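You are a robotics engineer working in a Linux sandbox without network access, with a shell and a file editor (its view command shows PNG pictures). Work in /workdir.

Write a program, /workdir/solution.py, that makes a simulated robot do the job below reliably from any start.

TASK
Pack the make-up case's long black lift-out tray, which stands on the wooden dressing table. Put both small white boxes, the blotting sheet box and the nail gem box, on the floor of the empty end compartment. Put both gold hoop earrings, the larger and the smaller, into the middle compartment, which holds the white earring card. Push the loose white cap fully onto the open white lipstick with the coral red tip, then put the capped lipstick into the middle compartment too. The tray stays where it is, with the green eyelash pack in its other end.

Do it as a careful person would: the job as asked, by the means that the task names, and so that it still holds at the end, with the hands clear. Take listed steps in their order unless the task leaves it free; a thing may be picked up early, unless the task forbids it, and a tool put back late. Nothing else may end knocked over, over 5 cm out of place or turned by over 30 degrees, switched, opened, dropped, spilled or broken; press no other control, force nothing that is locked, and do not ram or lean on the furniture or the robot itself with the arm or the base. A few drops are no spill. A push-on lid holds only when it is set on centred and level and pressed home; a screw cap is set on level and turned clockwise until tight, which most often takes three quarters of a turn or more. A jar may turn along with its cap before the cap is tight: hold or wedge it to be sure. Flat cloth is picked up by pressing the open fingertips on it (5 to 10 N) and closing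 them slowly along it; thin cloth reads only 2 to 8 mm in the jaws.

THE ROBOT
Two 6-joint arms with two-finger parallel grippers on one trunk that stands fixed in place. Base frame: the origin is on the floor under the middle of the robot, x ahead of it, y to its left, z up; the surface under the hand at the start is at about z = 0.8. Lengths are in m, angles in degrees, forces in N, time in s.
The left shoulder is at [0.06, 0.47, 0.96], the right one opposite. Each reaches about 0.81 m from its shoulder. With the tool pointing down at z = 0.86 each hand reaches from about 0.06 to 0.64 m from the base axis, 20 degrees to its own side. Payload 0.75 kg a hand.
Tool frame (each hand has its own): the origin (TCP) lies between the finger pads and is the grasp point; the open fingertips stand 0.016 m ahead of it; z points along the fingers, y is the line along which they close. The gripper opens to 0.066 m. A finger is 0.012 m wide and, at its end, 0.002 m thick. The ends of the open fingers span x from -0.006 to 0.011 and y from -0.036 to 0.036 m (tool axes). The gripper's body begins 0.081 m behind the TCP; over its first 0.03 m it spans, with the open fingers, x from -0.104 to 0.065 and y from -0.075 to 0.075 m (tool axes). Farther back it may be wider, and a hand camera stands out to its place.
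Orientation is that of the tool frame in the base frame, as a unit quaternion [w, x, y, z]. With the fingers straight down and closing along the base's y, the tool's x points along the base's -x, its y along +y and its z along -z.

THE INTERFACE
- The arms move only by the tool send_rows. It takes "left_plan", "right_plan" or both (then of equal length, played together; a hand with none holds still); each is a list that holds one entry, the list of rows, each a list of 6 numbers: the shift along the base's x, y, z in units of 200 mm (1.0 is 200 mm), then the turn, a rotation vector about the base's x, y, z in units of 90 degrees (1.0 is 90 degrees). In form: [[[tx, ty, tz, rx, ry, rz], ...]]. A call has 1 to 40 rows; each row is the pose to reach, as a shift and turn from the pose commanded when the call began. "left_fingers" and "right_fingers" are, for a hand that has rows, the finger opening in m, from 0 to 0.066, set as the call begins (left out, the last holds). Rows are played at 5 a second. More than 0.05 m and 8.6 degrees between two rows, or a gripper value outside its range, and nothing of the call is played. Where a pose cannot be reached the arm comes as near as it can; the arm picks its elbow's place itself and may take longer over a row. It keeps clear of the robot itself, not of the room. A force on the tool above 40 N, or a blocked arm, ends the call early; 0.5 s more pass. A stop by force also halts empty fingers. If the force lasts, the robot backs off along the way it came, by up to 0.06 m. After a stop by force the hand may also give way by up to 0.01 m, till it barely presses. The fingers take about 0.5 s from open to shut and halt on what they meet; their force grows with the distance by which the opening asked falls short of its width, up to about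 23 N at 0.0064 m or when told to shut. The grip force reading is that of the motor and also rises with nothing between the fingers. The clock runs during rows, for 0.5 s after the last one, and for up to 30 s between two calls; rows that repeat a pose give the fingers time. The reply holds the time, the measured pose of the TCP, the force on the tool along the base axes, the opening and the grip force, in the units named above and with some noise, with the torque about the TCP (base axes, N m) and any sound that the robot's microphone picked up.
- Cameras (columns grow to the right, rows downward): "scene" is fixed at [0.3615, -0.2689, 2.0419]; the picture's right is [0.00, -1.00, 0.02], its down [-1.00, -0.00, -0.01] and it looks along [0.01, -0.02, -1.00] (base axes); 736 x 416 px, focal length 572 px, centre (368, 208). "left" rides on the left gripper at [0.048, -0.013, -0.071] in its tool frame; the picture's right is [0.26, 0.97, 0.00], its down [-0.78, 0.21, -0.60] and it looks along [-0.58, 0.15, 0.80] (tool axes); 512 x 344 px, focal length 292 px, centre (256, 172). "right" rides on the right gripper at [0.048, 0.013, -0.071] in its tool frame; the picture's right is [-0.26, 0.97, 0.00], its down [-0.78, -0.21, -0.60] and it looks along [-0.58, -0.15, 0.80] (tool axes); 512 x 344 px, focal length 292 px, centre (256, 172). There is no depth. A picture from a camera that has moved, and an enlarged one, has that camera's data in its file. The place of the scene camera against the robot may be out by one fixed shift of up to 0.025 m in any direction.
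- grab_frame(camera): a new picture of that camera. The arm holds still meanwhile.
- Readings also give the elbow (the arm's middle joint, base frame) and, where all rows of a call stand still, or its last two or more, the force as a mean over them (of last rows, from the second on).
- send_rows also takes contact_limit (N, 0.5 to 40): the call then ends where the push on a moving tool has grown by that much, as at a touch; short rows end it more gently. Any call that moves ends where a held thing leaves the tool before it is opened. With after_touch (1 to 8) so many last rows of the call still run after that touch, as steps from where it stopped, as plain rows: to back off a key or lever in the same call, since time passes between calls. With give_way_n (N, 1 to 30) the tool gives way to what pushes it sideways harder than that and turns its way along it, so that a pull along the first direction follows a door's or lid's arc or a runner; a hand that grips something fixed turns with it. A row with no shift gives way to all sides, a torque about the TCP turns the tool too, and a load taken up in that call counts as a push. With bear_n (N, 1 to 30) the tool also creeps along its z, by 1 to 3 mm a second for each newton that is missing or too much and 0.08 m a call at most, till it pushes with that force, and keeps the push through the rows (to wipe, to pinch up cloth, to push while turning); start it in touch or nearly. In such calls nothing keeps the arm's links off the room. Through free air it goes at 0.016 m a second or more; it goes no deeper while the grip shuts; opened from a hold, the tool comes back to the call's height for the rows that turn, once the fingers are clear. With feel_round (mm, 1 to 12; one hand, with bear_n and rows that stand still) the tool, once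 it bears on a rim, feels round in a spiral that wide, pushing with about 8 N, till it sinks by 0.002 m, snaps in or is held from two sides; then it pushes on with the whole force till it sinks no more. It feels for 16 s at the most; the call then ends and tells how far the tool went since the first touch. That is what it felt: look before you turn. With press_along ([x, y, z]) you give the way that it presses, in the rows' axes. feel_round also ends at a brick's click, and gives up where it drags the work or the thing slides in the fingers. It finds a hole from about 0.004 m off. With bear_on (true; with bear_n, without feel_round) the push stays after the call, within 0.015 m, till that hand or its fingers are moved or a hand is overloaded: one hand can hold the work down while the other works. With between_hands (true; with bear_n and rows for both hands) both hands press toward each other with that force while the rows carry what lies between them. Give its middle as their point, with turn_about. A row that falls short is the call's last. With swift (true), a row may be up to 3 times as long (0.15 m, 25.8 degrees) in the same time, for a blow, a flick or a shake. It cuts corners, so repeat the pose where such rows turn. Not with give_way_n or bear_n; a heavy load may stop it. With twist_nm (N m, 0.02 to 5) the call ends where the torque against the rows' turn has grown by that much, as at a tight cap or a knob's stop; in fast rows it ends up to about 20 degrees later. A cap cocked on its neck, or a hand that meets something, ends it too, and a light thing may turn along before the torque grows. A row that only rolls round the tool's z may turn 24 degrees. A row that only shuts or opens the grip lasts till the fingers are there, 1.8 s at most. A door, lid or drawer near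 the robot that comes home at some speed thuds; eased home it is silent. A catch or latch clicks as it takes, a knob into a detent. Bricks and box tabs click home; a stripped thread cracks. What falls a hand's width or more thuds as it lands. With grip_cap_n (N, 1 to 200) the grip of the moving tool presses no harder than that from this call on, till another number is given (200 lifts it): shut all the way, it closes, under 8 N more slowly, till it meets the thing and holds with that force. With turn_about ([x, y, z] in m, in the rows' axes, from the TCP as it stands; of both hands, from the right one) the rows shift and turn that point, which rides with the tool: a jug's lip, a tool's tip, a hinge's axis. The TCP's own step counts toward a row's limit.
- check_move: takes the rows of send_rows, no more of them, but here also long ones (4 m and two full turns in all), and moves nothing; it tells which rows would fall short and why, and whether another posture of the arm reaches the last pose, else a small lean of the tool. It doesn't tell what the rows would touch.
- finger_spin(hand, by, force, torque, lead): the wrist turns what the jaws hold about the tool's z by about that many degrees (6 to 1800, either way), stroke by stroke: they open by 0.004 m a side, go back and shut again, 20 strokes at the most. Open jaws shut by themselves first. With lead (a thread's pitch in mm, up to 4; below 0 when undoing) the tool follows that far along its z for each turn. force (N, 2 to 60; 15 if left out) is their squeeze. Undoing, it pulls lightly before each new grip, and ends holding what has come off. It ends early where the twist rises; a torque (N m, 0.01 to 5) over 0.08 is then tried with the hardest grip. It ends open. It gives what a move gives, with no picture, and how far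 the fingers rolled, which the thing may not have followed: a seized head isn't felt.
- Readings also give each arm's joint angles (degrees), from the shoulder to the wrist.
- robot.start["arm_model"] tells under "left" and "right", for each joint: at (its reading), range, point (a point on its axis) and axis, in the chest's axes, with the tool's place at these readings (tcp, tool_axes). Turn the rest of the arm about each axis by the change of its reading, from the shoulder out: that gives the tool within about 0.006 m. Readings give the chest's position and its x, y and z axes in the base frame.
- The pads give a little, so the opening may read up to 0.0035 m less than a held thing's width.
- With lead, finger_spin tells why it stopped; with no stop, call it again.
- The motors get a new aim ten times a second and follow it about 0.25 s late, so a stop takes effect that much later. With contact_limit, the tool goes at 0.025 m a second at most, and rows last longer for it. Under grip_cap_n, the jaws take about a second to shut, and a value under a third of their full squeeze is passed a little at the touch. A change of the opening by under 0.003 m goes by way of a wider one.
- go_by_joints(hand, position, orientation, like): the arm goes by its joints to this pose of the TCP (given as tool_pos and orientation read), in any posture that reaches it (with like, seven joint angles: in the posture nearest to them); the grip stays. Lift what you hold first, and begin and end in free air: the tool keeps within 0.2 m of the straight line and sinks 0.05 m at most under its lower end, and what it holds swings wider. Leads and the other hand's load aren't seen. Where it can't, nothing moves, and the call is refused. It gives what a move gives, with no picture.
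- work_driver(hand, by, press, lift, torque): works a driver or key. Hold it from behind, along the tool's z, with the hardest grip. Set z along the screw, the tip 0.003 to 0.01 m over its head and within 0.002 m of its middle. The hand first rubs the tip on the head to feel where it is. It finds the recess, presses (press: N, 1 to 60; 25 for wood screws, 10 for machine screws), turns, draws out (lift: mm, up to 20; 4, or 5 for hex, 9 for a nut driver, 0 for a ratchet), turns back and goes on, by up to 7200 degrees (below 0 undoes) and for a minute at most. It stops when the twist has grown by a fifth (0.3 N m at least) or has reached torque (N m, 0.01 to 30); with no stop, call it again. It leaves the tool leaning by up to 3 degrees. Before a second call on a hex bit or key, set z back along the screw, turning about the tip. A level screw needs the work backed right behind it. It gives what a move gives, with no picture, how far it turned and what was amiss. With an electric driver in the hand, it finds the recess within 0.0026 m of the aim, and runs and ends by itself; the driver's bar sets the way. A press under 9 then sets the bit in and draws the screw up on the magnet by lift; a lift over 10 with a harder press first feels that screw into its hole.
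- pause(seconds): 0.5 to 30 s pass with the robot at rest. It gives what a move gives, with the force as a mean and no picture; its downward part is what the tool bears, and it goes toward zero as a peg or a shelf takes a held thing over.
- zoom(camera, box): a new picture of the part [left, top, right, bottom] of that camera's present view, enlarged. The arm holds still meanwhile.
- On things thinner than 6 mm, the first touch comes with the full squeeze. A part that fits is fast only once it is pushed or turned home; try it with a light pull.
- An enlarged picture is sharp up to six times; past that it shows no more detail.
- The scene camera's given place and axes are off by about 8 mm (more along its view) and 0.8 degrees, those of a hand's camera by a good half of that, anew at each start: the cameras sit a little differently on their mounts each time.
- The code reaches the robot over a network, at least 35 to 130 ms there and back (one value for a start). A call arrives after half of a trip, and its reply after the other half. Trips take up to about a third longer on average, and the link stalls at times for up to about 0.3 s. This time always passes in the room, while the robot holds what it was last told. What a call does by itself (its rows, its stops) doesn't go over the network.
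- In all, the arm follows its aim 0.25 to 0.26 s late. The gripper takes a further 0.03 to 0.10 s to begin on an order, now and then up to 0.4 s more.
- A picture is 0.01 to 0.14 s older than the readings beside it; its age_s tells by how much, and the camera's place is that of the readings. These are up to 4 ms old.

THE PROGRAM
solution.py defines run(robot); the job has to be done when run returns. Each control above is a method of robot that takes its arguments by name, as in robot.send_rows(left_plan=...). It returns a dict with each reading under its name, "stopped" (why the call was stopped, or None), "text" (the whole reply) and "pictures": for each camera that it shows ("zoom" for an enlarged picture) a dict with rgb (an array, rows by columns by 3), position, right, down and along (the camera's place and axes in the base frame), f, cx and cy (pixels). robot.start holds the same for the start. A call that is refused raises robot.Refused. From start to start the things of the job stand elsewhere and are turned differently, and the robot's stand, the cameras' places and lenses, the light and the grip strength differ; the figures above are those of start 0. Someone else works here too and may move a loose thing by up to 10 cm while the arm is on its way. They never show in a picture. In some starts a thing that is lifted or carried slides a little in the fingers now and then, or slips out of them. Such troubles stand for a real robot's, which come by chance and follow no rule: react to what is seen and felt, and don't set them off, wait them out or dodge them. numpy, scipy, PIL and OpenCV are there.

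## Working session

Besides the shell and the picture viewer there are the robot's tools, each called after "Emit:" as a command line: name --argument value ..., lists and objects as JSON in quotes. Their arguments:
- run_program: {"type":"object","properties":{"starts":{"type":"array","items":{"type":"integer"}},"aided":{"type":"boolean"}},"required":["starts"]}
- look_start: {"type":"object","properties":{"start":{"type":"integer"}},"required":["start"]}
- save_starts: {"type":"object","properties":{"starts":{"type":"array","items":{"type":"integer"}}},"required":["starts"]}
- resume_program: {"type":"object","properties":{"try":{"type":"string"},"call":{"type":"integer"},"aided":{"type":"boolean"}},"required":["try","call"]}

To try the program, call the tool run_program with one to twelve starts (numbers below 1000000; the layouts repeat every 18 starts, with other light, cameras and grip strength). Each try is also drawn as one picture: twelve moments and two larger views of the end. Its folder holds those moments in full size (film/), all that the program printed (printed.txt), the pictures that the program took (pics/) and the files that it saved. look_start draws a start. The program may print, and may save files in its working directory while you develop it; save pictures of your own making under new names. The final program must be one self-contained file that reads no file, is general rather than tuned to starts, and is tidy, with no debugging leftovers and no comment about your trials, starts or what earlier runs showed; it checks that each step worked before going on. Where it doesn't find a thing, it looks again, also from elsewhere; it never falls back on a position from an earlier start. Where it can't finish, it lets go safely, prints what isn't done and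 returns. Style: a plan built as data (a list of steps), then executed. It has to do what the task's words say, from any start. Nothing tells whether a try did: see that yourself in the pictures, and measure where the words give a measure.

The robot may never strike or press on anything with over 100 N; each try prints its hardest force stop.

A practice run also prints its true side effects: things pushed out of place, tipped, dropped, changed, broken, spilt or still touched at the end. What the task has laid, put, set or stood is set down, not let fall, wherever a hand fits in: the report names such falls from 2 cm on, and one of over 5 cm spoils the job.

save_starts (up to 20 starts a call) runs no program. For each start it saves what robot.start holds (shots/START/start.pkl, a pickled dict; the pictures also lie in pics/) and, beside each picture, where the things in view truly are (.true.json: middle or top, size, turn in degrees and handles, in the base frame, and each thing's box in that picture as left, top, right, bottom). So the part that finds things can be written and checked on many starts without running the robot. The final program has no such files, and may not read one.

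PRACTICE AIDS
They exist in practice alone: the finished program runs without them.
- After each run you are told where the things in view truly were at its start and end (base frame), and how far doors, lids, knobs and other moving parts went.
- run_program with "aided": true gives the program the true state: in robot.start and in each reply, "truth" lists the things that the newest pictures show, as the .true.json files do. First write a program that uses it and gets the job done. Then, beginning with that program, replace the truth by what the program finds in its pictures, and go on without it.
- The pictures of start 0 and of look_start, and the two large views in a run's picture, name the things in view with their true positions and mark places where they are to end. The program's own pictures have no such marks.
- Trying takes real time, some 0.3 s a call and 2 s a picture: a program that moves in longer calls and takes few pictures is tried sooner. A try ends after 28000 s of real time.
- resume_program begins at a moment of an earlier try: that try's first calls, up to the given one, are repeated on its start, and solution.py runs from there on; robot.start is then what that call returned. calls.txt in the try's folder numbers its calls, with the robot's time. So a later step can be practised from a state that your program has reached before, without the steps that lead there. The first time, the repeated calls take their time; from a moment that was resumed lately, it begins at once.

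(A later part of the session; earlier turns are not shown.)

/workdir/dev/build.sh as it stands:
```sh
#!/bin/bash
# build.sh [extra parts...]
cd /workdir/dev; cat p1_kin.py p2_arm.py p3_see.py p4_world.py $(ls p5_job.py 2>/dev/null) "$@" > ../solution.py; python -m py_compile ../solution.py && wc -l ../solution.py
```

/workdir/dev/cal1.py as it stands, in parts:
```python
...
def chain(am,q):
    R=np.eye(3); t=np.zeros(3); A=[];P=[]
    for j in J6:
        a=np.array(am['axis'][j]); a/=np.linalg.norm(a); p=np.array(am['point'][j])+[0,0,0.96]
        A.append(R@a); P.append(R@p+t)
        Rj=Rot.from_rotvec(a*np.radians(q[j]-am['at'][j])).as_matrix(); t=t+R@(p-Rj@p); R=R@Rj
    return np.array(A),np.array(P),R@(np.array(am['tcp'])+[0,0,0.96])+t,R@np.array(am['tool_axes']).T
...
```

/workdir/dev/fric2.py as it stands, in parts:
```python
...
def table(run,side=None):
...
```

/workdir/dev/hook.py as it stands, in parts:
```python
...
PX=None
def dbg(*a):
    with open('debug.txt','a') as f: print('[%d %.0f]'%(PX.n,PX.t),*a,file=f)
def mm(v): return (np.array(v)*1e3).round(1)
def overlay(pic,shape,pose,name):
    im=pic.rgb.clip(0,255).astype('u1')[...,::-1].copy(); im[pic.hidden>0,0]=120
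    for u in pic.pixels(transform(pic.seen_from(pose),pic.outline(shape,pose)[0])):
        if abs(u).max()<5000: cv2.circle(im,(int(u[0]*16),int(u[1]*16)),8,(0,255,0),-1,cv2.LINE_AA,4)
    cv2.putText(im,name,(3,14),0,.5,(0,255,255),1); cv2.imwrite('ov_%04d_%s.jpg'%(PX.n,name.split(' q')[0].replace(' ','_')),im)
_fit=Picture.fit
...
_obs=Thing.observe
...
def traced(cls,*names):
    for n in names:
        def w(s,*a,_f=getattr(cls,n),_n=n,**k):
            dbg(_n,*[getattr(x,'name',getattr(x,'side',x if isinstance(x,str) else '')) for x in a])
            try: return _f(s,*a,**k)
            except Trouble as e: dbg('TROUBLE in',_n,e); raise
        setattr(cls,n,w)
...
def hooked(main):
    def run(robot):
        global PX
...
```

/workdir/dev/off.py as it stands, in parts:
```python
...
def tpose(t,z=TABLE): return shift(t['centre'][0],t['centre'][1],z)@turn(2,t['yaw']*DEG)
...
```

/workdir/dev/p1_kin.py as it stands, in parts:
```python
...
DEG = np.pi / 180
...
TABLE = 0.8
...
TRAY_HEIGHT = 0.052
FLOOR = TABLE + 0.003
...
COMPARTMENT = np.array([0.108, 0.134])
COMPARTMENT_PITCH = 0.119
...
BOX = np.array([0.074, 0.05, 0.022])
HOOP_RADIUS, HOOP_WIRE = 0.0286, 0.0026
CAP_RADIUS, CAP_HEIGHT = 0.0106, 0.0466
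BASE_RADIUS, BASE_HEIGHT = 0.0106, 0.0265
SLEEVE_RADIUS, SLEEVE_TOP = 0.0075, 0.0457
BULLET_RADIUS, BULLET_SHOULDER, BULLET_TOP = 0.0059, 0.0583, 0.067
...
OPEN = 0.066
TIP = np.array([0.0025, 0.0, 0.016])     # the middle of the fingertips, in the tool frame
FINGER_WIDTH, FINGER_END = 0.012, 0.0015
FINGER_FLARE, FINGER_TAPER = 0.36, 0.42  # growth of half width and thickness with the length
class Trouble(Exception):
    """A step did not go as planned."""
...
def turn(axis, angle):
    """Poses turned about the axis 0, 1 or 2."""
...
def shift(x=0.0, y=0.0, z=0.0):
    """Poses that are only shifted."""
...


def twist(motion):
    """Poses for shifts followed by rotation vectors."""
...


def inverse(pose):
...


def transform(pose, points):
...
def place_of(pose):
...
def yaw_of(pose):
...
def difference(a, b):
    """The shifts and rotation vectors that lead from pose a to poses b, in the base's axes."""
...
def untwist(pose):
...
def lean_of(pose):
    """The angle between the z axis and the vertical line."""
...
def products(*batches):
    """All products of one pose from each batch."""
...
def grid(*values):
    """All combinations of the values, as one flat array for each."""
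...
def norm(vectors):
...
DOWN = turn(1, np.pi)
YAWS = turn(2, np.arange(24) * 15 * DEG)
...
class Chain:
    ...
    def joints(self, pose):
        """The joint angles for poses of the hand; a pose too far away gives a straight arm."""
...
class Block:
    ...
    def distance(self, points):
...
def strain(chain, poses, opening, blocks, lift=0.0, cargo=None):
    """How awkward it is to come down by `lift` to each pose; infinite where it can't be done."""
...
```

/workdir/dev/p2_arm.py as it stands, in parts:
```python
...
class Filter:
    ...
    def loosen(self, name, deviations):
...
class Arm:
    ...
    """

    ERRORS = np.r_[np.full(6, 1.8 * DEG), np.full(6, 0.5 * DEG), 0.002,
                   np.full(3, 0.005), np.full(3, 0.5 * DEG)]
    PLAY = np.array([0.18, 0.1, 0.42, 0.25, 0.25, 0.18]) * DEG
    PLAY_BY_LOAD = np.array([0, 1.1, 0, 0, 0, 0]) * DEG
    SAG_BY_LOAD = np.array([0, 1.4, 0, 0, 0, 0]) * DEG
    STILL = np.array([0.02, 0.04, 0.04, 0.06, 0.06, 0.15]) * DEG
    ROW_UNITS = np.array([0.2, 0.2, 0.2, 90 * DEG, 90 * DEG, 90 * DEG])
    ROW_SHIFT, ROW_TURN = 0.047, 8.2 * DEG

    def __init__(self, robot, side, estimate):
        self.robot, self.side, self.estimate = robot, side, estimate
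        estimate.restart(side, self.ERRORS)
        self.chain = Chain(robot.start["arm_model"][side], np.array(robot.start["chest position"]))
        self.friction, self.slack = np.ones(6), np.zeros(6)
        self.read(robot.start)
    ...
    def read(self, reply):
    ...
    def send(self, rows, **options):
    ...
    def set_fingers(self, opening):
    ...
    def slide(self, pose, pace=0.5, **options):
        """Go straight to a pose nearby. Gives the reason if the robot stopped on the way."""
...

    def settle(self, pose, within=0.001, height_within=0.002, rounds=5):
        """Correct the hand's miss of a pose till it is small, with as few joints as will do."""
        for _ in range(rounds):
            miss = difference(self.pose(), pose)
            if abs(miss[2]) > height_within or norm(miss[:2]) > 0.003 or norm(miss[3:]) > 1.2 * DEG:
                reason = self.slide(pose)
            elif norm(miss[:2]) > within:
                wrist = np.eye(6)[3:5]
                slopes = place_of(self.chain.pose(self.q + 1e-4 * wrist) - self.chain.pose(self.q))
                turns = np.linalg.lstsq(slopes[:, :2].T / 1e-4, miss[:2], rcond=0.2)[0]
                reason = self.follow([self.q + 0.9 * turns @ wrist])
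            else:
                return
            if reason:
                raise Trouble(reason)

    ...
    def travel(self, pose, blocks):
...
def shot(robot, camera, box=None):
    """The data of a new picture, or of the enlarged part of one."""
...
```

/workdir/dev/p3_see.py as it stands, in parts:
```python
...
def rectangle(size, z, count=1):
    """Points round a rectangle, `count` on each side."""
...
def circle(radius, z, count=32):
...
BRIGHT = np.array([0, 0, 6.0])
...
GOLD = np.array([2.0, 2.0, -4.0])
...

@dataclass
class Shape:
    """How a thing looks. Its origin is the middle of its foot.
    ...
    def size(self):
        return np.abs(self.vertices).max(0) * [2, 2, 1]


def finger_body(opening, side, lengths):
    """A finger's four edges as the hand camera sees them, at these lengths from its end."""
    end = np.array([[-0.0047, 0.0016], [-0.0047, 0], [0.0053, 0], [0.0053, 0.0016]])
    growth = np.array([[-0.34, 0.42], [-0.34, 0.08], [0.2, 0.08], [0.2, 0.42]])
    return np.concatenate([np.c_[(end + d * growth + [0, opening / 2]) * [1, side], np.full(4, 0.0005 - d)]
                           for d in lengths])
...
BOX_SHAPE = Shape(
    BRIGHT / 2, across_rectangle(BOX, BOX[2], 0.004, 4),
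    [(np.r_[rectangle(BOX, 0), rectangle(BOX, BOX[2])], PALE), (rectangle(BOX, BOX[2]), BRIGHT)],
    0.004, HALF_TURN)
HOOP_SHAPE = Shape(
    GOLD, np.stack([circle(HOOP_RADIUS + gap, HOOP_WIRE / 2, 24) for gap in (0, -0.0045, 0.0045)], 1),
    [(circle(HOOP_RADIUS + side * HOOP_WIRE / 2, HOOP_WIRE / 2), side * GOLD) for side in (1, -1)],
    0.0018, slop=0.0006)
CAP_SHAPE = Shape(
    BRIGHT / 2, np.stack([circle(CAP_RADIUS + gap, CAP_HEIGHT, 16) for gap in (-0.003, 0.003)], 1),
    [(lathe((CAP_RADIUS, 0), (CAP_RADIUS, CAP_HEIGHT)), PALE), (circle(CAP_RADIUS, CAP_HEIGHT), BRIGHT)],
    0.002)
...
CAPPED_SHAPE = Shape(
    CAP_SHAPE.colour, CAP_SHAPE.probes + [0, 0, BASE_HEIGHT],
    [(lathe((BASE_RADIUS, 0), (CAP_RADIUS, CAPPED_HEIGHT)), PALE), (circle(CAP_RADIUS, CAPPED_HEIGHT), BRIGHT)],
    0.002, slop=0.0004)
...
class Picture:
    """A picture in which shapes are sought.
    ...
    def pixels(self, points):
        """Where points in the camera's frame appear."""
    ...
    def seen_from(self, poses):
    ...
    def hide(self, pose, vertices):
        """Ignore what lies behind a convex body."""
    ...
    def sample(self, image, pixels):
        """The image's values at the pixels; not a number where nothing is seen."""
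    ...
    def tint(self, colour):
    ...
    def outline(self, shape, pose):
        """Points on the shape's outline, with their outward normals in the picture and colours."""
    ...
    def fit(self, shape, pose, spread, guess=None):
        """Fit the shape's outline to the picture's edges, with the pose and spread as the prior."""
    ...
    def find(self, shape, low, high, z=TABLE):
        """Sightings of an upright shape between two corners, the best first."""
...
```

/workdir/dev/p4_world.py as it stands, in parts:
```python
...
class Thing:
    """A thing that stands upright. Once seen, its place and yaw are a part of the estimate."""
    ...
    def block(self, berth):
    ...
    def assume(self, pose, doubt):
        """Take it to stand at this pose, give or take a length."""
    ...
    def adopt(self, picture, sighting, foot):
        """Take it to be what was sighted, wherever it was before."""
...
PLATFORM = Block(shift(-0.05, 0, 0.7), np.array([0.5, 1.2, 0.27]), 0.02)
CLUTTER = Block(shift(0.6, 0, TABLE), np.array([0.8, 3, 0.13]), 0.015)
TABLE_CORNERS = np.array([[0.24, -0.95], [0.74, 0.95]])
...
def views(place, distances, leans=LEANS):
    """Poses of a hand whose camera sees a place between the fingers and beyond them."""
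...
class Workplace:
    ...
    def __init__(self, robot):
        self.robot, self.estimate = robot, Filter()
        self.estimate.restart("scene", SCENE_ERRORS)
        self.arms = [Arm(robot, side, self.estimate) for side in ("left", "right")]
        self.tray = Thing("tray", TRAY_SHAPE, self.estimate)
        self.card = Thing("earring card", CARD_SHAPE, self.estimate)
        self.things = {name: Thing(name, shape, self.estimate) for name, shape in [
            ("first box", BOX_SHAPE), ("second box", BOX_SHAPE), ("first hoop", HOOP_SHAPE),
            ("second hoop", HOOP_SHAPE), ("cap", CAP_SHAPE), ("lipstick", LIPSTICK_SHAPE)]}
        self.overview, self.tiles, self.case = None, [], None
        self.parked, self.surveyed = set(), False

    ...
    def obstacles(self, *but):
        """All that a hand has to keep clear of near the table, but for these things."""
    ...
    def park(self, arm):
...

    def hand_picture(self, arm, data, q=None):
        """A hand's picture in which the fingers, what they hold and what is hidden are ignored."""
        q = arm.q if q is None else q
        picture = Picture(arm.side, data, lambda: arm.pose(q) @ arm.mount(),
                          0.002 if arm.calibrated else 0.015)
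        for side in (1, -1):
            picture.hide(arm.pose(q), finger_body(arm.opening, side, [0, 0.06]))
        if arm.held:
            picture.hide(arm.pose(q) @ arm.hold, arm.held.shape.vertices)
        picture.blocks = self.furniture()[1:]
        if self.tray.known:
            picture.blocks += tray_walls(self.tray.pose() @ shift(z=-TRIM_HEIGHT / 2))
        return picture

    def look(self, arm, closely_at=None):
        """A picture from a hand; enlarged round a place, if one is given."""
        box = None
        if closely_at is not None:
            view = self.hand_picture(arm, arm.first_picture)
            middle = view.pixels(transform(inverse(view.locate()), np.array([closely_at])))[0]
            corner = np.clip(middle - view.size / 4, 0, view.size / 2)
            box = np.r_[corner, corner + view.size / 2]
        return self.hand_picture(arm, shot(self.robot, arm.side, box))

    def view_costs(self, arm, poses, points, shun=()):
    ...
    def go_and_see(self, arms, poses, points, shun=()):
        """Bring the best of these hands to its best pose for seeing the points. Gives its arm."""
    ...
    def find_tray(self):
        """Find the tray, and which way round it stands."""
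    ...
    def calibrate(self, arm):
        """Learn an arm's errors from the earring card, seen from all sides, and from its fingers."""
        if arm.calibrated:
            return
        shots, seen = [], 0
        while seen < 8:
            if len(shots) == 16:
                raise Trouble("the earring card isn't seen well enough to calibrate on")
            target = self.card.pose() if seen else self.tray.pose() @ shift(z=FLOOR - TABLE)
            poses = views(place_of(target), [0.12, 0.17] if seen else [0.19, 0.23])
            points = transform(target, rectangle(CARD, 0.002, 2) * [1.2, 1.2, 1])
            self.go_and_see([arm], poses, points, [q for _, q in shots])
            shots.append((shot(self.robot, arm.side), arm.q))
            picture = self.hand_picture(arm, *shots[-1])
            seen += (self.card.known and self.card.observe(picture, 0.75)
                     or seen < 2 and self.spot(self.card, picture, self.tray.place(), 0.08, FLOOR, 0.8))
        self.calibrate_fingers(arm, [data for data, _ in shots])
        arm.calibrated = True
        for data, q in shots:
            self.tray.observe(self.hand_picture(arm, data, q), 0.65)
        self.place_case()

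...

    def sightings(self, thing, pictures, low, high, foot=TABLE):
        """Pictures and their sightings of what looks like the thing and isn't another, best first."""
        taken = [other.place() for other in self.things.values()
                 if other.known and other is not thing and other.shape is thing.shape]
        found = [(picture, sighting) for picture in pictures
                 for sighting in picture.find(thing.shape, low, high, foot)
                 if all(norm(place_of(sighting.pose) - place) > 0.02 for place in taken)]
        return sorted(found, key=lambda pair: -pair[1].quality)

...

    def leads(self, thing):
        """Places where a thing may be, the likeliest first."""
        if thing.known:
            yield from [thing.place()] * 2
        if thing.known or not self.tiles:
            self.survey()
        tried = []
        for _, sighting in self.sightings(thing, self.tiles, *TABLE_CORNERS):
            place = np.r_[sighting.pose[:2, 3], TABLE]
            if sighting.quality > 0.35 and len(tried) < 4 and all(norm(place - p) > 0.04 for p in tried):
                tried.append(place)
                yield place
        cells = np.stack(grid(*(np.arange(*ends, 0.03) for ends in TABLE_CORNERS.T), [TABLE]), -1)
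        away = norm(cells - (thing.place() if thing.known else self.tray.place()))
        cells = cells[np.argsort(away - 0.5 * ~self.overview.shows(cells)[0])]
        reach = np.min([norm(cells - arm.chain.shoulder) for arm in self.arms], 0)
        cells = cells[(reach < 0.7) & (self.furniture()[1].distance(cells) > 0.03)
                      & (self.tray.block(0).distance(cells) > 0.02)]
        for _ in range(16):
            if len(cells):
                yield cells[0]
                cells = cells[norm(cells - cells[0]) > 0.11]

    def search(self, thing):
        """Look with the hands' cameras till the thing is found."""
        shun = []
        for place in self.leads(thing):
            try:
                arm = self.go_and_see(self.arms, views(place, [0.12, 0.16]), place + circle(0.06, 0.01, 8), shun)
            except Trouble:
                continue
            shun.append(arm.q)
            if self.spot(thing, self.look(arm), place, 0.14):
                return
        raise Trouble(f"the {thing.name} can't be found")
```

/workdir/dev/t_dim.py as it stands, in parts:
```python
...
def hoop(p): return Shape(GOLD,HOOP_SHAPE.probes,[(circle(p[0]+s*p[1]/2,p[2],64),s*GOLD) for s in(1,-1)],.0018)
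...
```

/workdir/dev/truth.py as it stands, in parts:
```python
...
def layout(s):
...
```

```bash
cd /workdir/dev; cp -r /workdir/dev /workdir/dev_bak1; python - <<'E'
import re
def sub(f,a,b,n=1):
    s=open(f).read(); assert s.count(a)>=1,(f,a); open(f,'w').write(s.replace(a,b,n))
# arm
sub('p2_arm.py','''    ROW_UNITS =''','''    STIFFNESS = np.array([43, 265, 280, 10, 37, 10])    # N m / rad
    ROW_UNITS =''')
sub('p2_arm.py','''    def settle(self''','''    def lower(self, pose):
        """Feel the way down to a pose. Gives the height by which the hand fell short."""
        self.slide(pose, 0.3, contact_limit=12)
        return self.pose()[2, 3] - pose[2, 3]

    def press(self, force):
        """Push straight down with about this force in N, and ease off again."""
        rises = (self.chain.pose(self.q + 1e-4 * np.eye(6)) - self.chain.pose(self.q))[:, 2, 3] / 1e-4
        shares = np.interp(np.arange(15), [0, 5, 10, 14], [0, 1, 1, 0])
        aims = self.q - np.outer(shares, force * rises / self.STIFFNESS)
        tools = self.chain.pose(aims) @ shift(*-TIP)
        self.send(difference(tools[0], tools[1:]))

    def settle(self''')
sub('p3_see.py','@dataclass\nclass Shape:','@dataclass(eq=False)\nclass Shape:')
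sub('p3_see.py','''        return np.abs(self.vertices).max(0) * [2, 2, 1]
''','''        return np.abs(self.vertices).max(0) * [2, 2, 1]

    def held_at(self, pose):
        """How it looks at a pose in a hand, whose shadow leaves only a white thing's outline."""
        solids = [solid for solid in self.solids if solid[1] is not BRIGHT]
        return Shape(self.colour, transform(pose, self.probes),
                     [(transform(pose, vertices), colour) for vertices, colour in solids], self.step)
''')
sub('p4_world.py','np.array([0.8, 3, 0.13])','np.array([0.8, 3, 0.156])')
sub('p4_world.py','''    def hand_picture(self, arm, data, q=None):
        """A hand's picture in which the fingers, what they hold and what is hidden are ignored."""''','''    def hand_picture(self, arm, data, q=None):
        """A hand's picture in which the fingers and what is hidden are ignored."""''')
sub('p4_world.py','''        if arm.held:
            picture.hide(arm.pose(q) @ arm.hold, arm.held.shape.vertices)
''','')
sub('p4_world.py','''        """A picture from a hand; enlarged round a place, if one is given."""''','''        """A picture past what a hand holds; enlarged round a place, if one is given."""''')
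sub('p4_world.py','''        return self.hand_picture(arm, shot(self.robot, arm.side, box))
''','''        picture = self.hand_picture(arm, shot(self.robot, arm.side, box))
        if arm.held:
            picture.hide(arm.pose() @ arm.hold, arm.held.shape.vertices)
        return picture
''')
s=open('p4_world.py').read()
i=s.index('    def sightings(self'); j=s.index('    def leads(self')
s=s[:i]+'''    def ground(self, place):
        """The height of the table or of the tray's floor at a place."""
        inside = self.tray.block(0).distance(np.r_[place[:2], FLOOR]) < 0
        return FLOOR if inside else TABLE

    def sightings(self, thing, pictures, low, high, foot=TABLE):
        """Pictures and their sightings of what looks like the thing and isn't another, best first."""
        taken = [other.place() for other in self.things.values()
                 if other.known and other is not thing and other.shape is thing.shape]
        found = [(picture, sighting) for picture in pictures
                 for sighting in picture.find(thing.shape, low, high, foot)
                 if all(norm(place_of(sighting.pose) - place) > 0.012 for place in taken)]
        return sorted(found, key=lambda pair: -pair[1].quality)

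    def spot(self, thing, picture, place, reach, least=0.6):
        """Seek a thing afresh in one picture, the nearer to a place the better."""
        found = self.sightings(thing, [picture], place[:2] - reach, place[:2] + reach, self.ground(place))
        found = [sighting for _, sighting in found if sighting.quality > least]
        if found:
            best = max(found, key=lambda one: one.quality - 3 * norm(place_of(one.pose) - place))
            thing.adopt(picture, best, self.ground(place_of(best.pose)))
        return bool(found)

'''+s[j:]
s=s.replace('self.tray.place(), 0.08, FLOOR, 0.8))','self.tray.place(), 0.08, 0.8))')
s=s.replace('''        shun = []
        for place in self.leads(thing):
            try:
                arm = self.go_and_see(self.arms, views(place, [0.12, 0.16]), place + circle(0.06, 0.01, 8), shun)
''','''        shun, arms = [], [arm for arm in self.arms if arm.held] or self.arms
        for place in self.leads(thing):
            try:
                arm = self.go_and_see(arms, views(place, [0.12, 0.16]), place + circle(0.04, 0.01, 8), shun)
''')
open('p4_world.py','w').write(s)
E
cat > p5_job.py <<'E'


# ----------------------------------------------------------------------------- handling

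@dataclass
class Grasp:
    """How a thing is taken: the hand's poses on it, and the turns that leave it the same.

    The openings are those to come down over it, to hold it and to let it go. The hand looks
    a last time from its hover above the grip, and aims deeper than the grip to touch the table.
    """
    grips: np.ndarray
    spins: np.ndarray
    opening: float
    width: float
    release: float
    hover: float
    deeper: float = 0.0


TILTS = np.arange(-35, 36, 5) * DEG
FROM_ABOVE = DOWN @ turn(1, TILTS)
ON_THE_TIPS = shift(z=0.005 * np.abs(np.sin(TILTS))) @ FROM_ABOVE
GRASPS = {
    BOX_SHAPE: Grasp(shift(z=0.009) @ FROM_ABOVE, turn(2, [0, np.pi]), OPEN, BOX[1], 0.055, 0.04),
    HOOP_SHAPE: Grasp(products(shift(y=[HOOP_RADIUS, -HOOP_RADIUS]), ON_THE_TIPS), YAWS,
                      0.022, 0.0, 0.014, 0.03, deeper=0.003),
    CAP_SHAPE: Grasp(shift(z=0.024) @ FROM_ABOVE, YAWS, 0.045, 2 * CAP_RADIUS, 0.045, 0.04),
    CAPPED_SHAPE: Grasp(shift(z=0.036) @ FROM_ABOVE, YAWS, 0.045, 2 * CAP_RADIUS, 0.04, 0.055),
}
LIFT = 0.095
SLIDES = np.diag([0.003, 0.0004, 0.003, 1 * DEG, 5 * DEG, 1 * DEG])


class Hands(Workplace):
    """Picking things up and setting them down. Goals are poses relative to a thing, their site."""

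    def __init__(self, robot):
        super().__init__(robot)
        self.origin = None

    def expect(self, thing, arm, least=0.5):
        """Make sure that a thing is where it was, and learn its place better."""
        middle = thing.place() + [0, 0, thing.shape.size[2] / 2]
        if not thing.observe(self.look(arm, middle if thing.shape.size[0] < 0.03 else None), least):
            raise Trouble(f"the {thing.name} isn't seen where it was")

    def choose(self, thing, site, goals, penalties=0.0):
        """The best arm, spin and grip for bringing a thing to one of the goals, or None."""
        grasp, blocks = GRASPS[thing.shape], self.obstacles(thing, site)
        costs = []
        for arm in self.arms:
            taking, leaving = (
                strain(arm.chain, products(poses, grasp.grips), opening, blocks, LIFT).reshape(len(poses), -1)
                for poses, opening in ((thing.pose() @ grasp.spins, grasp.opening),
                                       (site.pose() @ goals, grasp.release)))
            costs.append(taking + (leaving.T + penalties).min(1) + 0.3 * (not arm.calibrated))
        if np.isinf(np.min(costs)):
            return None
        which, spin, grip = np.unravel_index(np.argmin(costs), np.shape(costs))
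        return self.arms[which], grasp.spins[spin], grasp.grips[grip]

    def pick_up(self, thing, choice):
        """Take a thing as chosen and lift it above the others. Gives the arm."""
        if choice is None:
            raise Trouble(f"no hand can take the {thing.name} to its place")
        (arm, spin, grip), grasp = choice, GRASPS[thing.shape]

        def at(height):
            return shift(z=height) @ thing.pose() @ spin @ grip

        self.calibrate(arm)
        self.travel(arm, at(LIFT))
        self.expect(thing, arm)
        arm.slide(at(grasp.hover))
        self.expect(thing, arm)
        arm.set_fingers(grasp.opening)
        if arm.lower(at(-grasp.deeper)) > 0.005 + grasp.deeper:
            raise Trouble(f"the fingers met something on the way down to the {thing.name}")
        arm.set_fingers(0)
        self.origin = arm.pose()
        miss = untwist(inverse(arm.pose()) @ at(0)) * [1, 0, 1, 0, 1, 0]
        arm.held, arm.hold = thing, twist(miss) @ inverse(grip)
        if abs(arm.opening - grasp.width) > 0.005:
            self.let_go(arm)
            raise Trouble(f"the fingers missed the {thing.name}")
        self.rise(arm, LIFT)
        self.check_hold(arm)
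        return arm

    def rise(self, arm, height):
        if reason := arm.slide(shift(z=height) @ arm.pose()):
            raise Trouble(reason)

    def check_hold(self, arm):
        """Make sure that the hand still has its thing, and learn how that has slid."""
        picture = self.hand_picture(arm, shot(self.robot, arm.side))
        shape = arm.held.shape.held_at(arm.hold)
        best = picture.fit(shape, arm.pose(), SLIDES)
        if best.quality < 0.8:
            for guess in 1.5 * picture.random.standard_normal((40, 6)):
                sighting = picture.fit(shape, arm.pose(), SLIDES, guess)
                if sighting.quality > best.quality + 0.05:
                    best = sighting
        if best.quality < 0.4 or arm.opening < GRASPS[arm.held.shape].width - 0.006:
            raise Trouble(f"the {arm.held.name} isn't in the hand as it was")
        arm.hold = inverse(arm.pose()) @ best.pose @ arm.hold

    def best_goal(self, arm, site, goals, penalties=0.0):
        """The goal that suits the hand best, as it holds its thing now."""
        costs = penalties + strain(arm.chain, site.pose() @ goals @ inverse(arm.hold),
                                   GRASPS[arm.held.shape].release, self.obstacles(arm.held, site), LIFT)
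        if np.isinf(costs.min()):
            raise Trouble(f"the hand can't bring the {arm.held.name} to its place")
        return goals[np.argmin(costs + 0.02 * np.abs(arm.chain.joints(
            site.pose() @ goals @ inverse(arm.hold)) - arm.q).max(1))]

    def put_in_tray(self, thing, goals, penalties=0.0):
        """Bring a thing to the best of these goals in the tray."""
        arm = self.pick_up(thing, self.choose(thing, self.tray, goals, penalties))
        goal = self.best_goal(arm, self.tray, goals, penalties)

        def at(height):
            return shift(z=height) @ self.tray.pose() @ goal @ inverse(arm.hold)

        self.travel(arm, at(LIFT))
        self.check_hold(arm)
        arm.slide(at(TRAY_HEIGHT + 0.008))
        arm.settle(at(TRAY_HEIGHT + 0.008), 0.0015)
        if arm.lower(at(-0.001)) > 0.007:
            raise Trouble(f"the {thing.name} met something on the way into the tray")
        self.let_go(arm)
        self.tray.loosen(0.0005)

    def let_go(self, arm):
        """Open the fingers, note where their thing was left, and draw the hand up."""
        thing = arm.held
        arm.set_fingers(GRASPS[thing.shape].release)
        self.note_loss(arm)
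        self.rise(arm, LIFT)
        arm.set_fingers(OPEN)

    def note_loss(self, arm):
        pose = arm.pose() @ arm.hold
        place = place_of(pose)
        arm.held.assume(shift(*place[:2], self.ground(place)) @ turn(2, yaw_of(pose)), 0.004)
        arm.held = None

    def recover(self):
        """Put back what a hand holds, and bring both hands up and open."""
        for arm in self.arms:
            if arm.held and arm.opening < max(GRASPS[arm.held.shape].width - 0.006, 0.0):
                self.note_loss(arm)
            height = TABLE + LIFT - (arm.pose() @ arm.hold if arm.held else arm.pose())[2, 3]
            if height > 0.01:
                self.rise(arm, height)
            if arm.held:
                self.travel(arm, shift(z=LIFT) @ self.origin)
                arm.slide(shift(z=0.07) @ self.origin)
                arm.lower(self.origin)
                self.let_go(arm)
            elif arm.opening < OPEN - 0.004:
                arm.set_fingers(OPEN)


# ----------------------------------------------------------------------------- the job

END, MIDDLE = -COMPARTMENT_PITCH, 0.0
FLOOR_LEVEL = FLOOR - TABLE
BOTH_WAYS = turn(2, [0, np.pi])


class Job(Hands):
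    """The steps of the job, and what has to be seen after each."""

    def __init__(self, robot):
        super().__init__(robot)
        self.fast = False

    def in_tray(self, thing):
        """A thing's pose relative to the tray."""
        return inverse(self.tray.pose()) @ thing.pose()

    def lies_in(self, thing, compartment):
        corners = transform(self.in_tray(thing), thing.shape.vertices)[:, :2] - [compartment, 0]
        return bool(np.all(np.abs(corners) < COMPARTMENT / 2 + 0.006))

    def askew(self, box):
        """The angle between a box's long side and the tray's."""
        return np.arcsin(abs(self.in_tray(box)[1, 0]))

    def measure(self, compartment):
        """Learn the tray's place afresh from straight above a compartment."""
        top = self.tray.pose() @ shift(compartment)
        floor, shun = transform(top, rectangle(COMPARTMENT * 0.95, FLOOR_LEVEL, 2)), []
        self.tray.loosen(0.003)
        for _ in range(4):
            poses = products(top, shift(*grid([-0.03, 0, 0.03], [-0.03, 0, 0.03])),
                             views(np.zeros(3), [0.17]))
            arm = self.go_and_see(self.arms, poses, floor, shun)
            shun.append(arm.q)
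            if self.tray.observe(self.look(arm), 0.45):
                return
        raise Trouble("the tray isn't seen where it was")

    def put_box(self, box, across):
        """Put a box lengthwise into the end compartment, by way of the middle one if need be."""
        goals = shift(END, across, FLOOR_LEVEL) @ BOTH_WAYS
        if self.choose(box, self.tray, goals) is None and not self.lies_in(box, MIDDLE):
            goals = products(shift(*grid([-0.006, 0.006], [-0.01, 0.01], [FLOOR_LEVEL])), BOTH_WAYS)
        self.put_in_tray(box, goals)

    def put_first_box(self, box):
        self.measure(END)
        far_side = np.sign(self.tray.pose()[0, 1])
        self.put_box(box, far_side * 0.012)

    def first_box_is_in(self, box):
        return self.lies_in(box, END) and self.askew(box) < 25 * DEG

    def push_box_aside(self, box):
        """Push a box against the nearer side of the tray with the shut fingers."""
        self.measure(END)
        along, across = place_of(self.in_tray(box))[:2]
        side, height = np.sign(across), 0.008
        reach = BOX[1] / 2 + FINGER_END + FINGER_TAPER * (BOX[2] - height)
        start = across - side * (reach + 0.007 + 0.02 * self.askew(box))
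        end = side * (COMPARTMENT[1] / 2 - BOX[1] / 2 - reach)
        hands = products(shift(along, start, FLOOR_LEVEL + height), BOTH_WAYS, FROM_ABOVE)
        costs = np.array([strain(arm.chain, self.tray.pose() @ hands, 0.0, self.obstacles(box), LIFT)
                          for arm in self.arms])
        if np.isinf(costs.min()):
            raise Trouble(f"the fingers don't fit behind the {box.name}")
        which, best = np.unravel_index(costs.argmin(), costs.shape)
        arm = self.arms[which]

        def at(way, height=0.0):
            return self.tray.pose() @ shift(0, way, height) @ hands[best]

        self.calibrate(arm)
        self.travel(arm, at(0, LIFT))
        arm.set_fingers(0)
        arm.slide(at(0, TRAY_HEIGHT))
        if arm.lower(at(0)) > 0.006:
            raise Trouble(f"the fingers met something behind the {box.name}")
        arm.slide(at(end - start), 0.1)
        arm.slide(at(end - start - side * 0.006), 0.3)
        box.assume(self.tray.pose() @ shift(along, end + side * reach, FLOOR_LEVEL), 0.004)
        self.tray.loosen(0.001)
        self.rise(arm, LIFT)
        arm.set_fingers(OPEN)

    def box_is_aside(self, box):
        gap = (COMPARTMENT[1] - BOX[1]) / 2 - abs(self.in_tray(box)[1, 3])
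        return self.lies_in(box, END) and gap < 0.003 and self.askew(box) < 6 * DEG

    def put_second_box(self, box):
        """Put it where one finger is as far from the first box as the other is from the rim."""
        across = self.in_tray(self.things["first box"])[1, 3]
        inner = abs(across) - BOX[1] / 2 - FINGER_TAPER * BOX[2]
        outer = -COMPARTMENT[1] / 2 + FINGER_TAPER * (TRAY_HEIGHT - FLOOR_LEVEL)
        self.put_box(box, np.sign(across) * (inner + outer) / 2)

    def second_box_is_in(self, box):
        return self.lies_in(box, END)

    def card_side(self):
        return np.sign(self.in_tray(self.card)[1, 3])

    def hoops_in_tray(self):
        return [place_of(self.in_tray(thing))[:2] for thing in self.things.values()
                if thing.shape is HOOP_SHAPE and self.lies_in(thing, MIDDLE)]

    def put_hoop(self, hoop):
        """Lay it on the card's side of the middle compartment, not quite on the other hoop."""
        places = shift(*grid([-0.012, 0.012], [-0.024, 0, 0.024], [FLOOR_LEVEL + 0.005]))
        goals = products(places, YAWS)
        penalties = 1 - self.card_side() * goals[:, 1, 3] / 0.024
        for other in self.hoops_in_tray():
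            penalties += 5 * (norm(goals[:, :2, 3] - other) < 0.018)
        self.put_in_tray(hoop, goals, penalties)

    def is_in_the_middle(self, thing):
        return self.lies_in(thing, MIDDLE)

    def put_cap_on(self, lipstick):
        """Lower the cap over the lipstick, press it home and try it with a light pull."""
        cap, goals = self.things["cap"], YAWS
        self.search(cap)
        arm = self.pick_up(cap, self.choose(cap, lipstick, shift(z=BASE_HEIGHT) @ goals))

        def at(height):
            return shift(z=height) @ lipstick.pose() @ goal @ inverse(arm.hold)

        for looks_left in (2, 1, 0):
            goal = shift(z=-BASE_HEIGHT) @ self.best_goal(arm, lipstick, shift(z=BASE_HEIGHT) @ goals)
            self.travel(arm, at(LIFT) @ shift(y=0.022))
            if lipstick.observe(self.look(arm, lipstick.place() + [0, 0, 0.04]), 0.5):
                break
            if not looks_left:
                raise Trouble("the lipstick isn't seen past the cap")
            self.search(lipstick)
        self.check_hold(arm)
        arm.slide(at(LIFT), 0.3)
        arm.slide(at(BULLET_TOP + 0.008), 0.3)
        self.expect(lipstick, arm, 0.35)
        arm.settle(at(BULLET_TOP + 0.008), 0.0007)
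        arm.lower(at(SLEEVE_TOP + 0.005))
        arm.settle(at(SLEEVE_TOP + 0.005), 0.0007, 0.003)
        if arm.lower(at(BASE_HEIGHT - 0.001)) > 0.006:
            raise Trouble("the cap doesn't go down over the lipstick")
        for force in (12, 20, 28):
            arm.press(force)
            self.rise(arm, 0.014)
            picture = self.look(arm, lipstick.place() + [0, 0, 0.04])
            sleeve = transform(lipstick.pose(), circle(0.002, BASE_HEIGHT + 0.004, 4))
            tints = picture.sample(picture.tint(GOLD), picture.pixels(transform(inverse(picture.locate()), sleeve)))
            self.fast = not np.nanmean(tints) > 2.0
            arm.lower(at(BASE_HEIGHT - 0.001))
            if self.fast:
                break
        else:
            raise Trouble("the cap doesn't hold on the lipstick")
        self.let_go(arm)
        cap.foot, lipstick.shape = None, CAPPED_SHAPE
        lipstick.loosen(0.002)

    def is_capped(self, lipstick):
        return lipstick.shape is CAPPED_SHAPE

    def put_lipstick(self, lipstick):
        """Stand it on the bare floor of the middle compartment, clear of the card and the hoops."""
        places = shift(*grid([-0.024, 0, 0.024], [-0.038, -0.028, 0.028, 0.038], [FLOOR_LEVEL]))
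        goals = products(places, YAWS)
        gaps = [self.card.block(0).distance(place_of(self.tray.pose() @ goals))]
        gaps += [np.abs(norm(goals[:, :2, 3] - hoop) - HOOP_RADIUS) for hoop in self.hoops_in_tray()]
        self.put_in_tray(lipstick, goals, (np.maximum(0.026 - np.min(gaps, 0), 0) / 0.005) ** 2)


@dataclass
class Step:
    """A step is done when its thing is found by eye and passes the check."""
    text: str
    thing: str
    action: callable
    check: callable


PLAN = [
    Step("put the first box into the end compartment", "first box",
         Job.put_first_box, Job.first_box_is_in),
    Step("push the first box aside", "first box", Job.push_box_aside, Job.box_is_aside),
    Step("put the second box into the end compartment", "second box",
         Job.put_second_box, Job.second_box_is_in),
    Step("put the first hoop into the middle compartment", "first hoop",
         Job.put_hoop, Job.is_in_the_middle),
    Step("put the second hoop into the middle compartment", "second hoop",
         Job.put_hoop, Job.is_in_the_middle),
    Step("push the cap onto the lipstick", "lipstick", Job.put_cap_on, Job.is_capped),
    Step("put the capped lipstick into the middle compartment", "lipstick",
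         Job.put_lipstick, Job.is_in_the_middle),
]
TRIES = 4


def carry_out(job, step):
    """Look and act in turn till a step is seen to be done. Tells whether it is."""
    thing = job.things[step.thing]
    for tries_left in range(TRIES, -1, -1):
        try:
            job.search(thing)
            if step.check(job, thing):
                return True
            if tries_left:
                step.action(job, thing)
        except Trouble as trouble:
            print(f"While trying to {step.text}: {trouble}.")
            job.recover()
    return False


def run(robot):
    job = Job(robot)
    job.find_tray()
    for thing in job.things.values():
        job.search(thing)
    for index, step in enumerate(PLAN):
        if not carry_out(job, step):
            print("Not done:", "; ".join(step.text for step in PLAN[index:]))
            break
    else:
        print("The tray is packed.")
    for arm in job.arms:
        job.park(arm)
E
cat > hook2.py <<'E'

TN={'first box':['blotting sheet box','nail gem box'],'second box':['blotting sheet box','nail gem box'],'first hoop':['hoop60','hoop62'],'second hoop':['hoop60','hoop62'],'cap':['lipstick cap'],'lipstick':['lipstick'],'tray':['lift-out tray'],'earring card':['earring card']}
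def truth_of(name,place):
    c=[PX.T[n] for n in TN[name] if n in PX.T]
    return min(c,key=lambda t: norm(np.array(t['centre'][:2])-place[:2])) if c else None
def tdiff(name,pose,h=0):
    p=transform(pose,np.array([[0,0,h]]))[0]; t=truth_of(name,p)
    return '' if t is None else 'err %s tyaw %.1f yaw %.1f'%(mm(p-t['centre']),t.get('yaw',0),yaw_of(pose)/DEG)
def observe(s,pic,least=0.55,guess=None):
    b=pic.seen_from(s.pose()); r=_obs(s,pic,least,guess); g=Picture.last
    dbg('  obs',pic.camera,s.name,'OK' if r else 'NO','%.2f/%.2f'%(g.matched,g.in_view),'moved',mm(place_of(inverse(b)@pic.seen_from(s.pose()))),'at',mm(s.place()),tdiff(s.name,s.pose(),s.shape.size[2]/2))
    if s.name!='earring card' or not r: overlay(pic,s.shape,s.pose() if r else g.pose,'%s q%.2f'%(s.name,g.quality))
    return r
Thing.observe=observe
def wrap(cls,name,after):
    f=getattr(cls,name)
    def w(s,*a,**k):
        r=f(s,*a,**k); after(s,r,*a,**k); return r
    setattr(cls,name,w)
def missed(tag):
    def f(arm,r,pose,*a,**k): d=difference(pose,arm.pose()); dbg('   ',tag,mm(d[:3]),(d[3:]/DEG).round(1),'z',mm(arm.pose()[2,3]),'F',arm.reply[arm.side+'_contact_force'])
    return f
wrap(Arm,'lower',missed('lower')); wrap(Arm,'settle',missed('settle'))
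wrap(Arm,'set_fingers',lambda a,r,o: dbg('    fingers',o,'->',a.opening,'z',mm(a.pose()[2,3])))
wrap(Arm,'press',lambda a,r,f: dbg('    press',f,mm(place_of(a.pose())),'F',a.reply[a.side+'_contact_force']))
wrap(Hands,'choose',lambda s,r,t,*a: dbg('  choose',t.name,r and (r[0].side,'lean %.0f'%(lean_of(r[2])/DEG),r[0].chain.joints(t.pose()@r[1]@r[2])/DEG)))
wrap(Job,'lies_in',lambda s,r,t,c: dbg('  in',t.name,r,mm(place_of(s.in_tray(t))),'%.1f'%(yaw_of(s.in_tray(t))/DEG)))
wrap(Workplace,'hand_picture',lambda s,r,*a: setattr(Picture,'latest',r))
wrap(Workplace,'sightings',lambda s,r,t,p,*a: dbg('  sightings',t.name,p[0].camera,[('%.2f/%.2f'%(g.matched,g.in_view),*mm(place_of(g.pose)).round().tolist()) for _,g in r[:4]]))
_ch=Hands.check_hold
def check_hold(s,arm):
    h=arm.hold
    try: _ch(s,arm)
    finally:
        pic=Picture.latest; sh=arm.held.shape.held_at(arm.hold); g=_fit(pic,sh,arm.pose(),SLIDES*.01); d=untwist(arm.hold@inverse(h))
        dbg('  held',arm.held.name,'%.2f/%.2f'%(g.matched,g.in_view),'slid',mm(d[:3]),(d[3:]/DEG).round(1),'open',arm.opening,tdiff(arm.held.name,arm.pose()@arm.hold,arm.held.shape.size[2]/2))
        overlay(pic,sh,arm.pose(),'held q%.2f'%g.quality)
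Hands.check_hold=check_hold
traced(Hands,'pick_up','put_in_tray','recover','let_go'); traced(Job,'measure')
_co=carry_out
def carry_out(job,step):
    dbg('=== STEP',step.text); r=_co(job,step); dbg('=== done' if r else '=== FAILED'); return r
_print=print
def print(*a,**k):
    _print(*a,**k)
    if 'file' not in k: dbg('PRINT',*a)
run=hooked(run)
E
./build.sh hook.py hook2.py; cat > t_plan1.py <<'E'
from off import *
exec(open('/workdir/dev/p5_job.py').read())
from truth import *
def mk(s):
    T=layout(s)
    class R: start=globals()['start'](s)
    j=Job(R); j.tray.assume(tpose(T['lift-out tray']),.001); j.card.assume(tpose(T.get('earring card',T['lift-out tray']),FLOOR),.001); j.case=tpose(T['case'])@shift(z=.2275)
    if 'false eyelash pack' in T and (inverse(j.tray.pose())@tpose(T['false eyelash pack']))[0,3]<0: print('FLIP')
    for n,t in zip(j.things,['blotting sheet box','nail gem box','hoop60','hoop62','lipstick cap','lipstick']): j.things[n].assume(tpose(T[t]),.001)
    for a in j.arms: a.calibrated=True
    return j
def fmt(c): return '%s%2.0f'%(c[0].side[0],lean_of(c[2])/DEG) if c else '---'
if __name__=='__main__':
  for s in range(18):
    j=mk(s); t0=time.time(); o=[]; far=np.sign(j.tray.pose()[0,1])
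    for n,a in (('first box',far*.012),('second box',-far*.0193)):
        b=j.things[n]; c=j.choose(b,j.tray,shift(END,a,.003)@BOTH_WAYS); o.append(fmt(c))
        if c is None:
            G=products(shift(*grid([-0.006, 0.006], [-0.01, 0.01], [FLOOR_LEVEL])), BOTH_WAYS); o.append('via '+fmt(j.choose(b,j.tray,G)))
            for g in G[::2]: b.assume(j.tray.pose()@g,.001); o.append(fmt(j.choose(b,j.tray,shift(END,a,.003)@BOTH_WAYS)))
        b.assume(j.tray.pose()@shift(END,far*.042,.003) if n=='first box' else j.tray.pose()@shift(END,a,.003),.001)
    for n in ('first hoop','second hoop'): o.append(fmt(j.choose(j.things[n],j.tray,products(shift(*grid([-0.012, 0.012], [0.024], [.008])),YAWS))))
    l=j.things['lipstick']; o.append(fmt(j.choose(j.things['cap'],l,shift(z=BASE_HEIGHT)@YAWS))); j.things['cap'].foot=None; l.shape=CAPPED_SHAPE
    o.append(fmt(j.choose(l,j.tray,products(shift([-.024,0,.024],-.038,.003),YAWS))))
    print(s,'tray',j.tray.place()[:2],'%.0f'%(yaw_of(j.tray.pose())/DEG),' | '.join(o),'%.1fs'%(time.time()-t0))
E
python t_plan1.py
```

```text
1663 ../solution.py
0 tray [ 0.33 -0.38] 96 r 0 | --- | via r15 | --- | --- | --- | --- | r 5 | r 0 | r 0 | r 0 0.9s
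1 tray [0.34 0.03] -99 l 0 | --- | via l 0 | --- | --- | --- | --- | l 0 | r 0 | r 0 | r 5 1.3s
2 tray [0.31 0.03] -105 l 0 | --- | via l 0 | --- | --- | --- | --- | l10 | r 0 | r15 | r15 1.1s
3 tray [0.36 0.1 ] 74 l 5 | --- | via l 0 | --- | --- | --- | --- | l 0 | r25 | r 0 | r30 0.7s
4 tray [ 0.36 -0.06] -82 l10 | --- | via l15 | --- | --- | --- | --- | l25 | r 0 | r 0 | r 0 0.7s
5 tray [ 0.35 -0.1 ] -90 l 0 | --- | via l20 | --- | --- | --- | --- | l25 | r 0 | r 0 | r 0 0.7s
6 tray [ 0.33 -0.05] 76 --- | via l 5 | r 0 | r 0 | r 0 | r 0 | --- | via l 5 | --- | --- | --- | --- | l10 | r 0 | r10 | r10 0.9s
7 tray [0.33 0.51] 91 l 0 | --- | via l 0 | --- | --- | --- | --- | l 5 | l20 | l 0 | l 0 0.6s
8 tray [ 0.4 -0.1] -90 l 5 | --- | via l30 | --- | --- | --- | --- | l30 | r 0 | r 0 | r 0 0.7s
9 tray [ 0.32 -0.04] 89 --- | via l 5 | r 0 | r 0 | r 0 | r 0 | --- | via l 5 | --- | --- | --- | --- | l 0 | r 0 | r 0 | r 0 0.9s
10 tray [ 0.32 -0.07] -109 l 0 | --- | via l15 | --- | --- | --- | --- | l10 | r 0 | r25 | r20 0.7s
11 tray [ 0.39 -0.04] -102 l 0 | --- | via l10 | --- | --- | --- | --- | l20 | r 0 | r 0 | r 0 0.8s
12 tray [ 0.37 -0.09] -94 l 0 | --- | via l20 | --- | --- | --- | --- | l25 | r15 | r 0 | r 0 0.9s
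13 tray [ 0.35 -0.08] -91 l 0 | --- | via l15 | --- | --- | --- | --- | l15 | r 0 | r 0 | r 0 0.9s
14 tray [ 0.37 -0.04] -90 l 0 | --- | via l10 | --- | --- | --- | --- | l10 | r 0 | r10 | r10 0.9s
15 tray [0.32 0.04] -103 l 5 | --- | via l 0 | --- | --- | --- | --- | l25 | r 0 | r 0 | r 0 1.0s
16 tray [ 0.27 -0.07] 91 --- | via l 5 | r 0 | r 0 | r 0 | r 0 | --- | via l 5 | --- | --- | --- | --- | l 5 | r 0 | r10 | r10 1.3s
17 tray [ 0.36 -0.14] -91 l10 | --- | via --- | --- | --- | --- | --- | --- | r 0 | r 0 | r 0 0.9s
```

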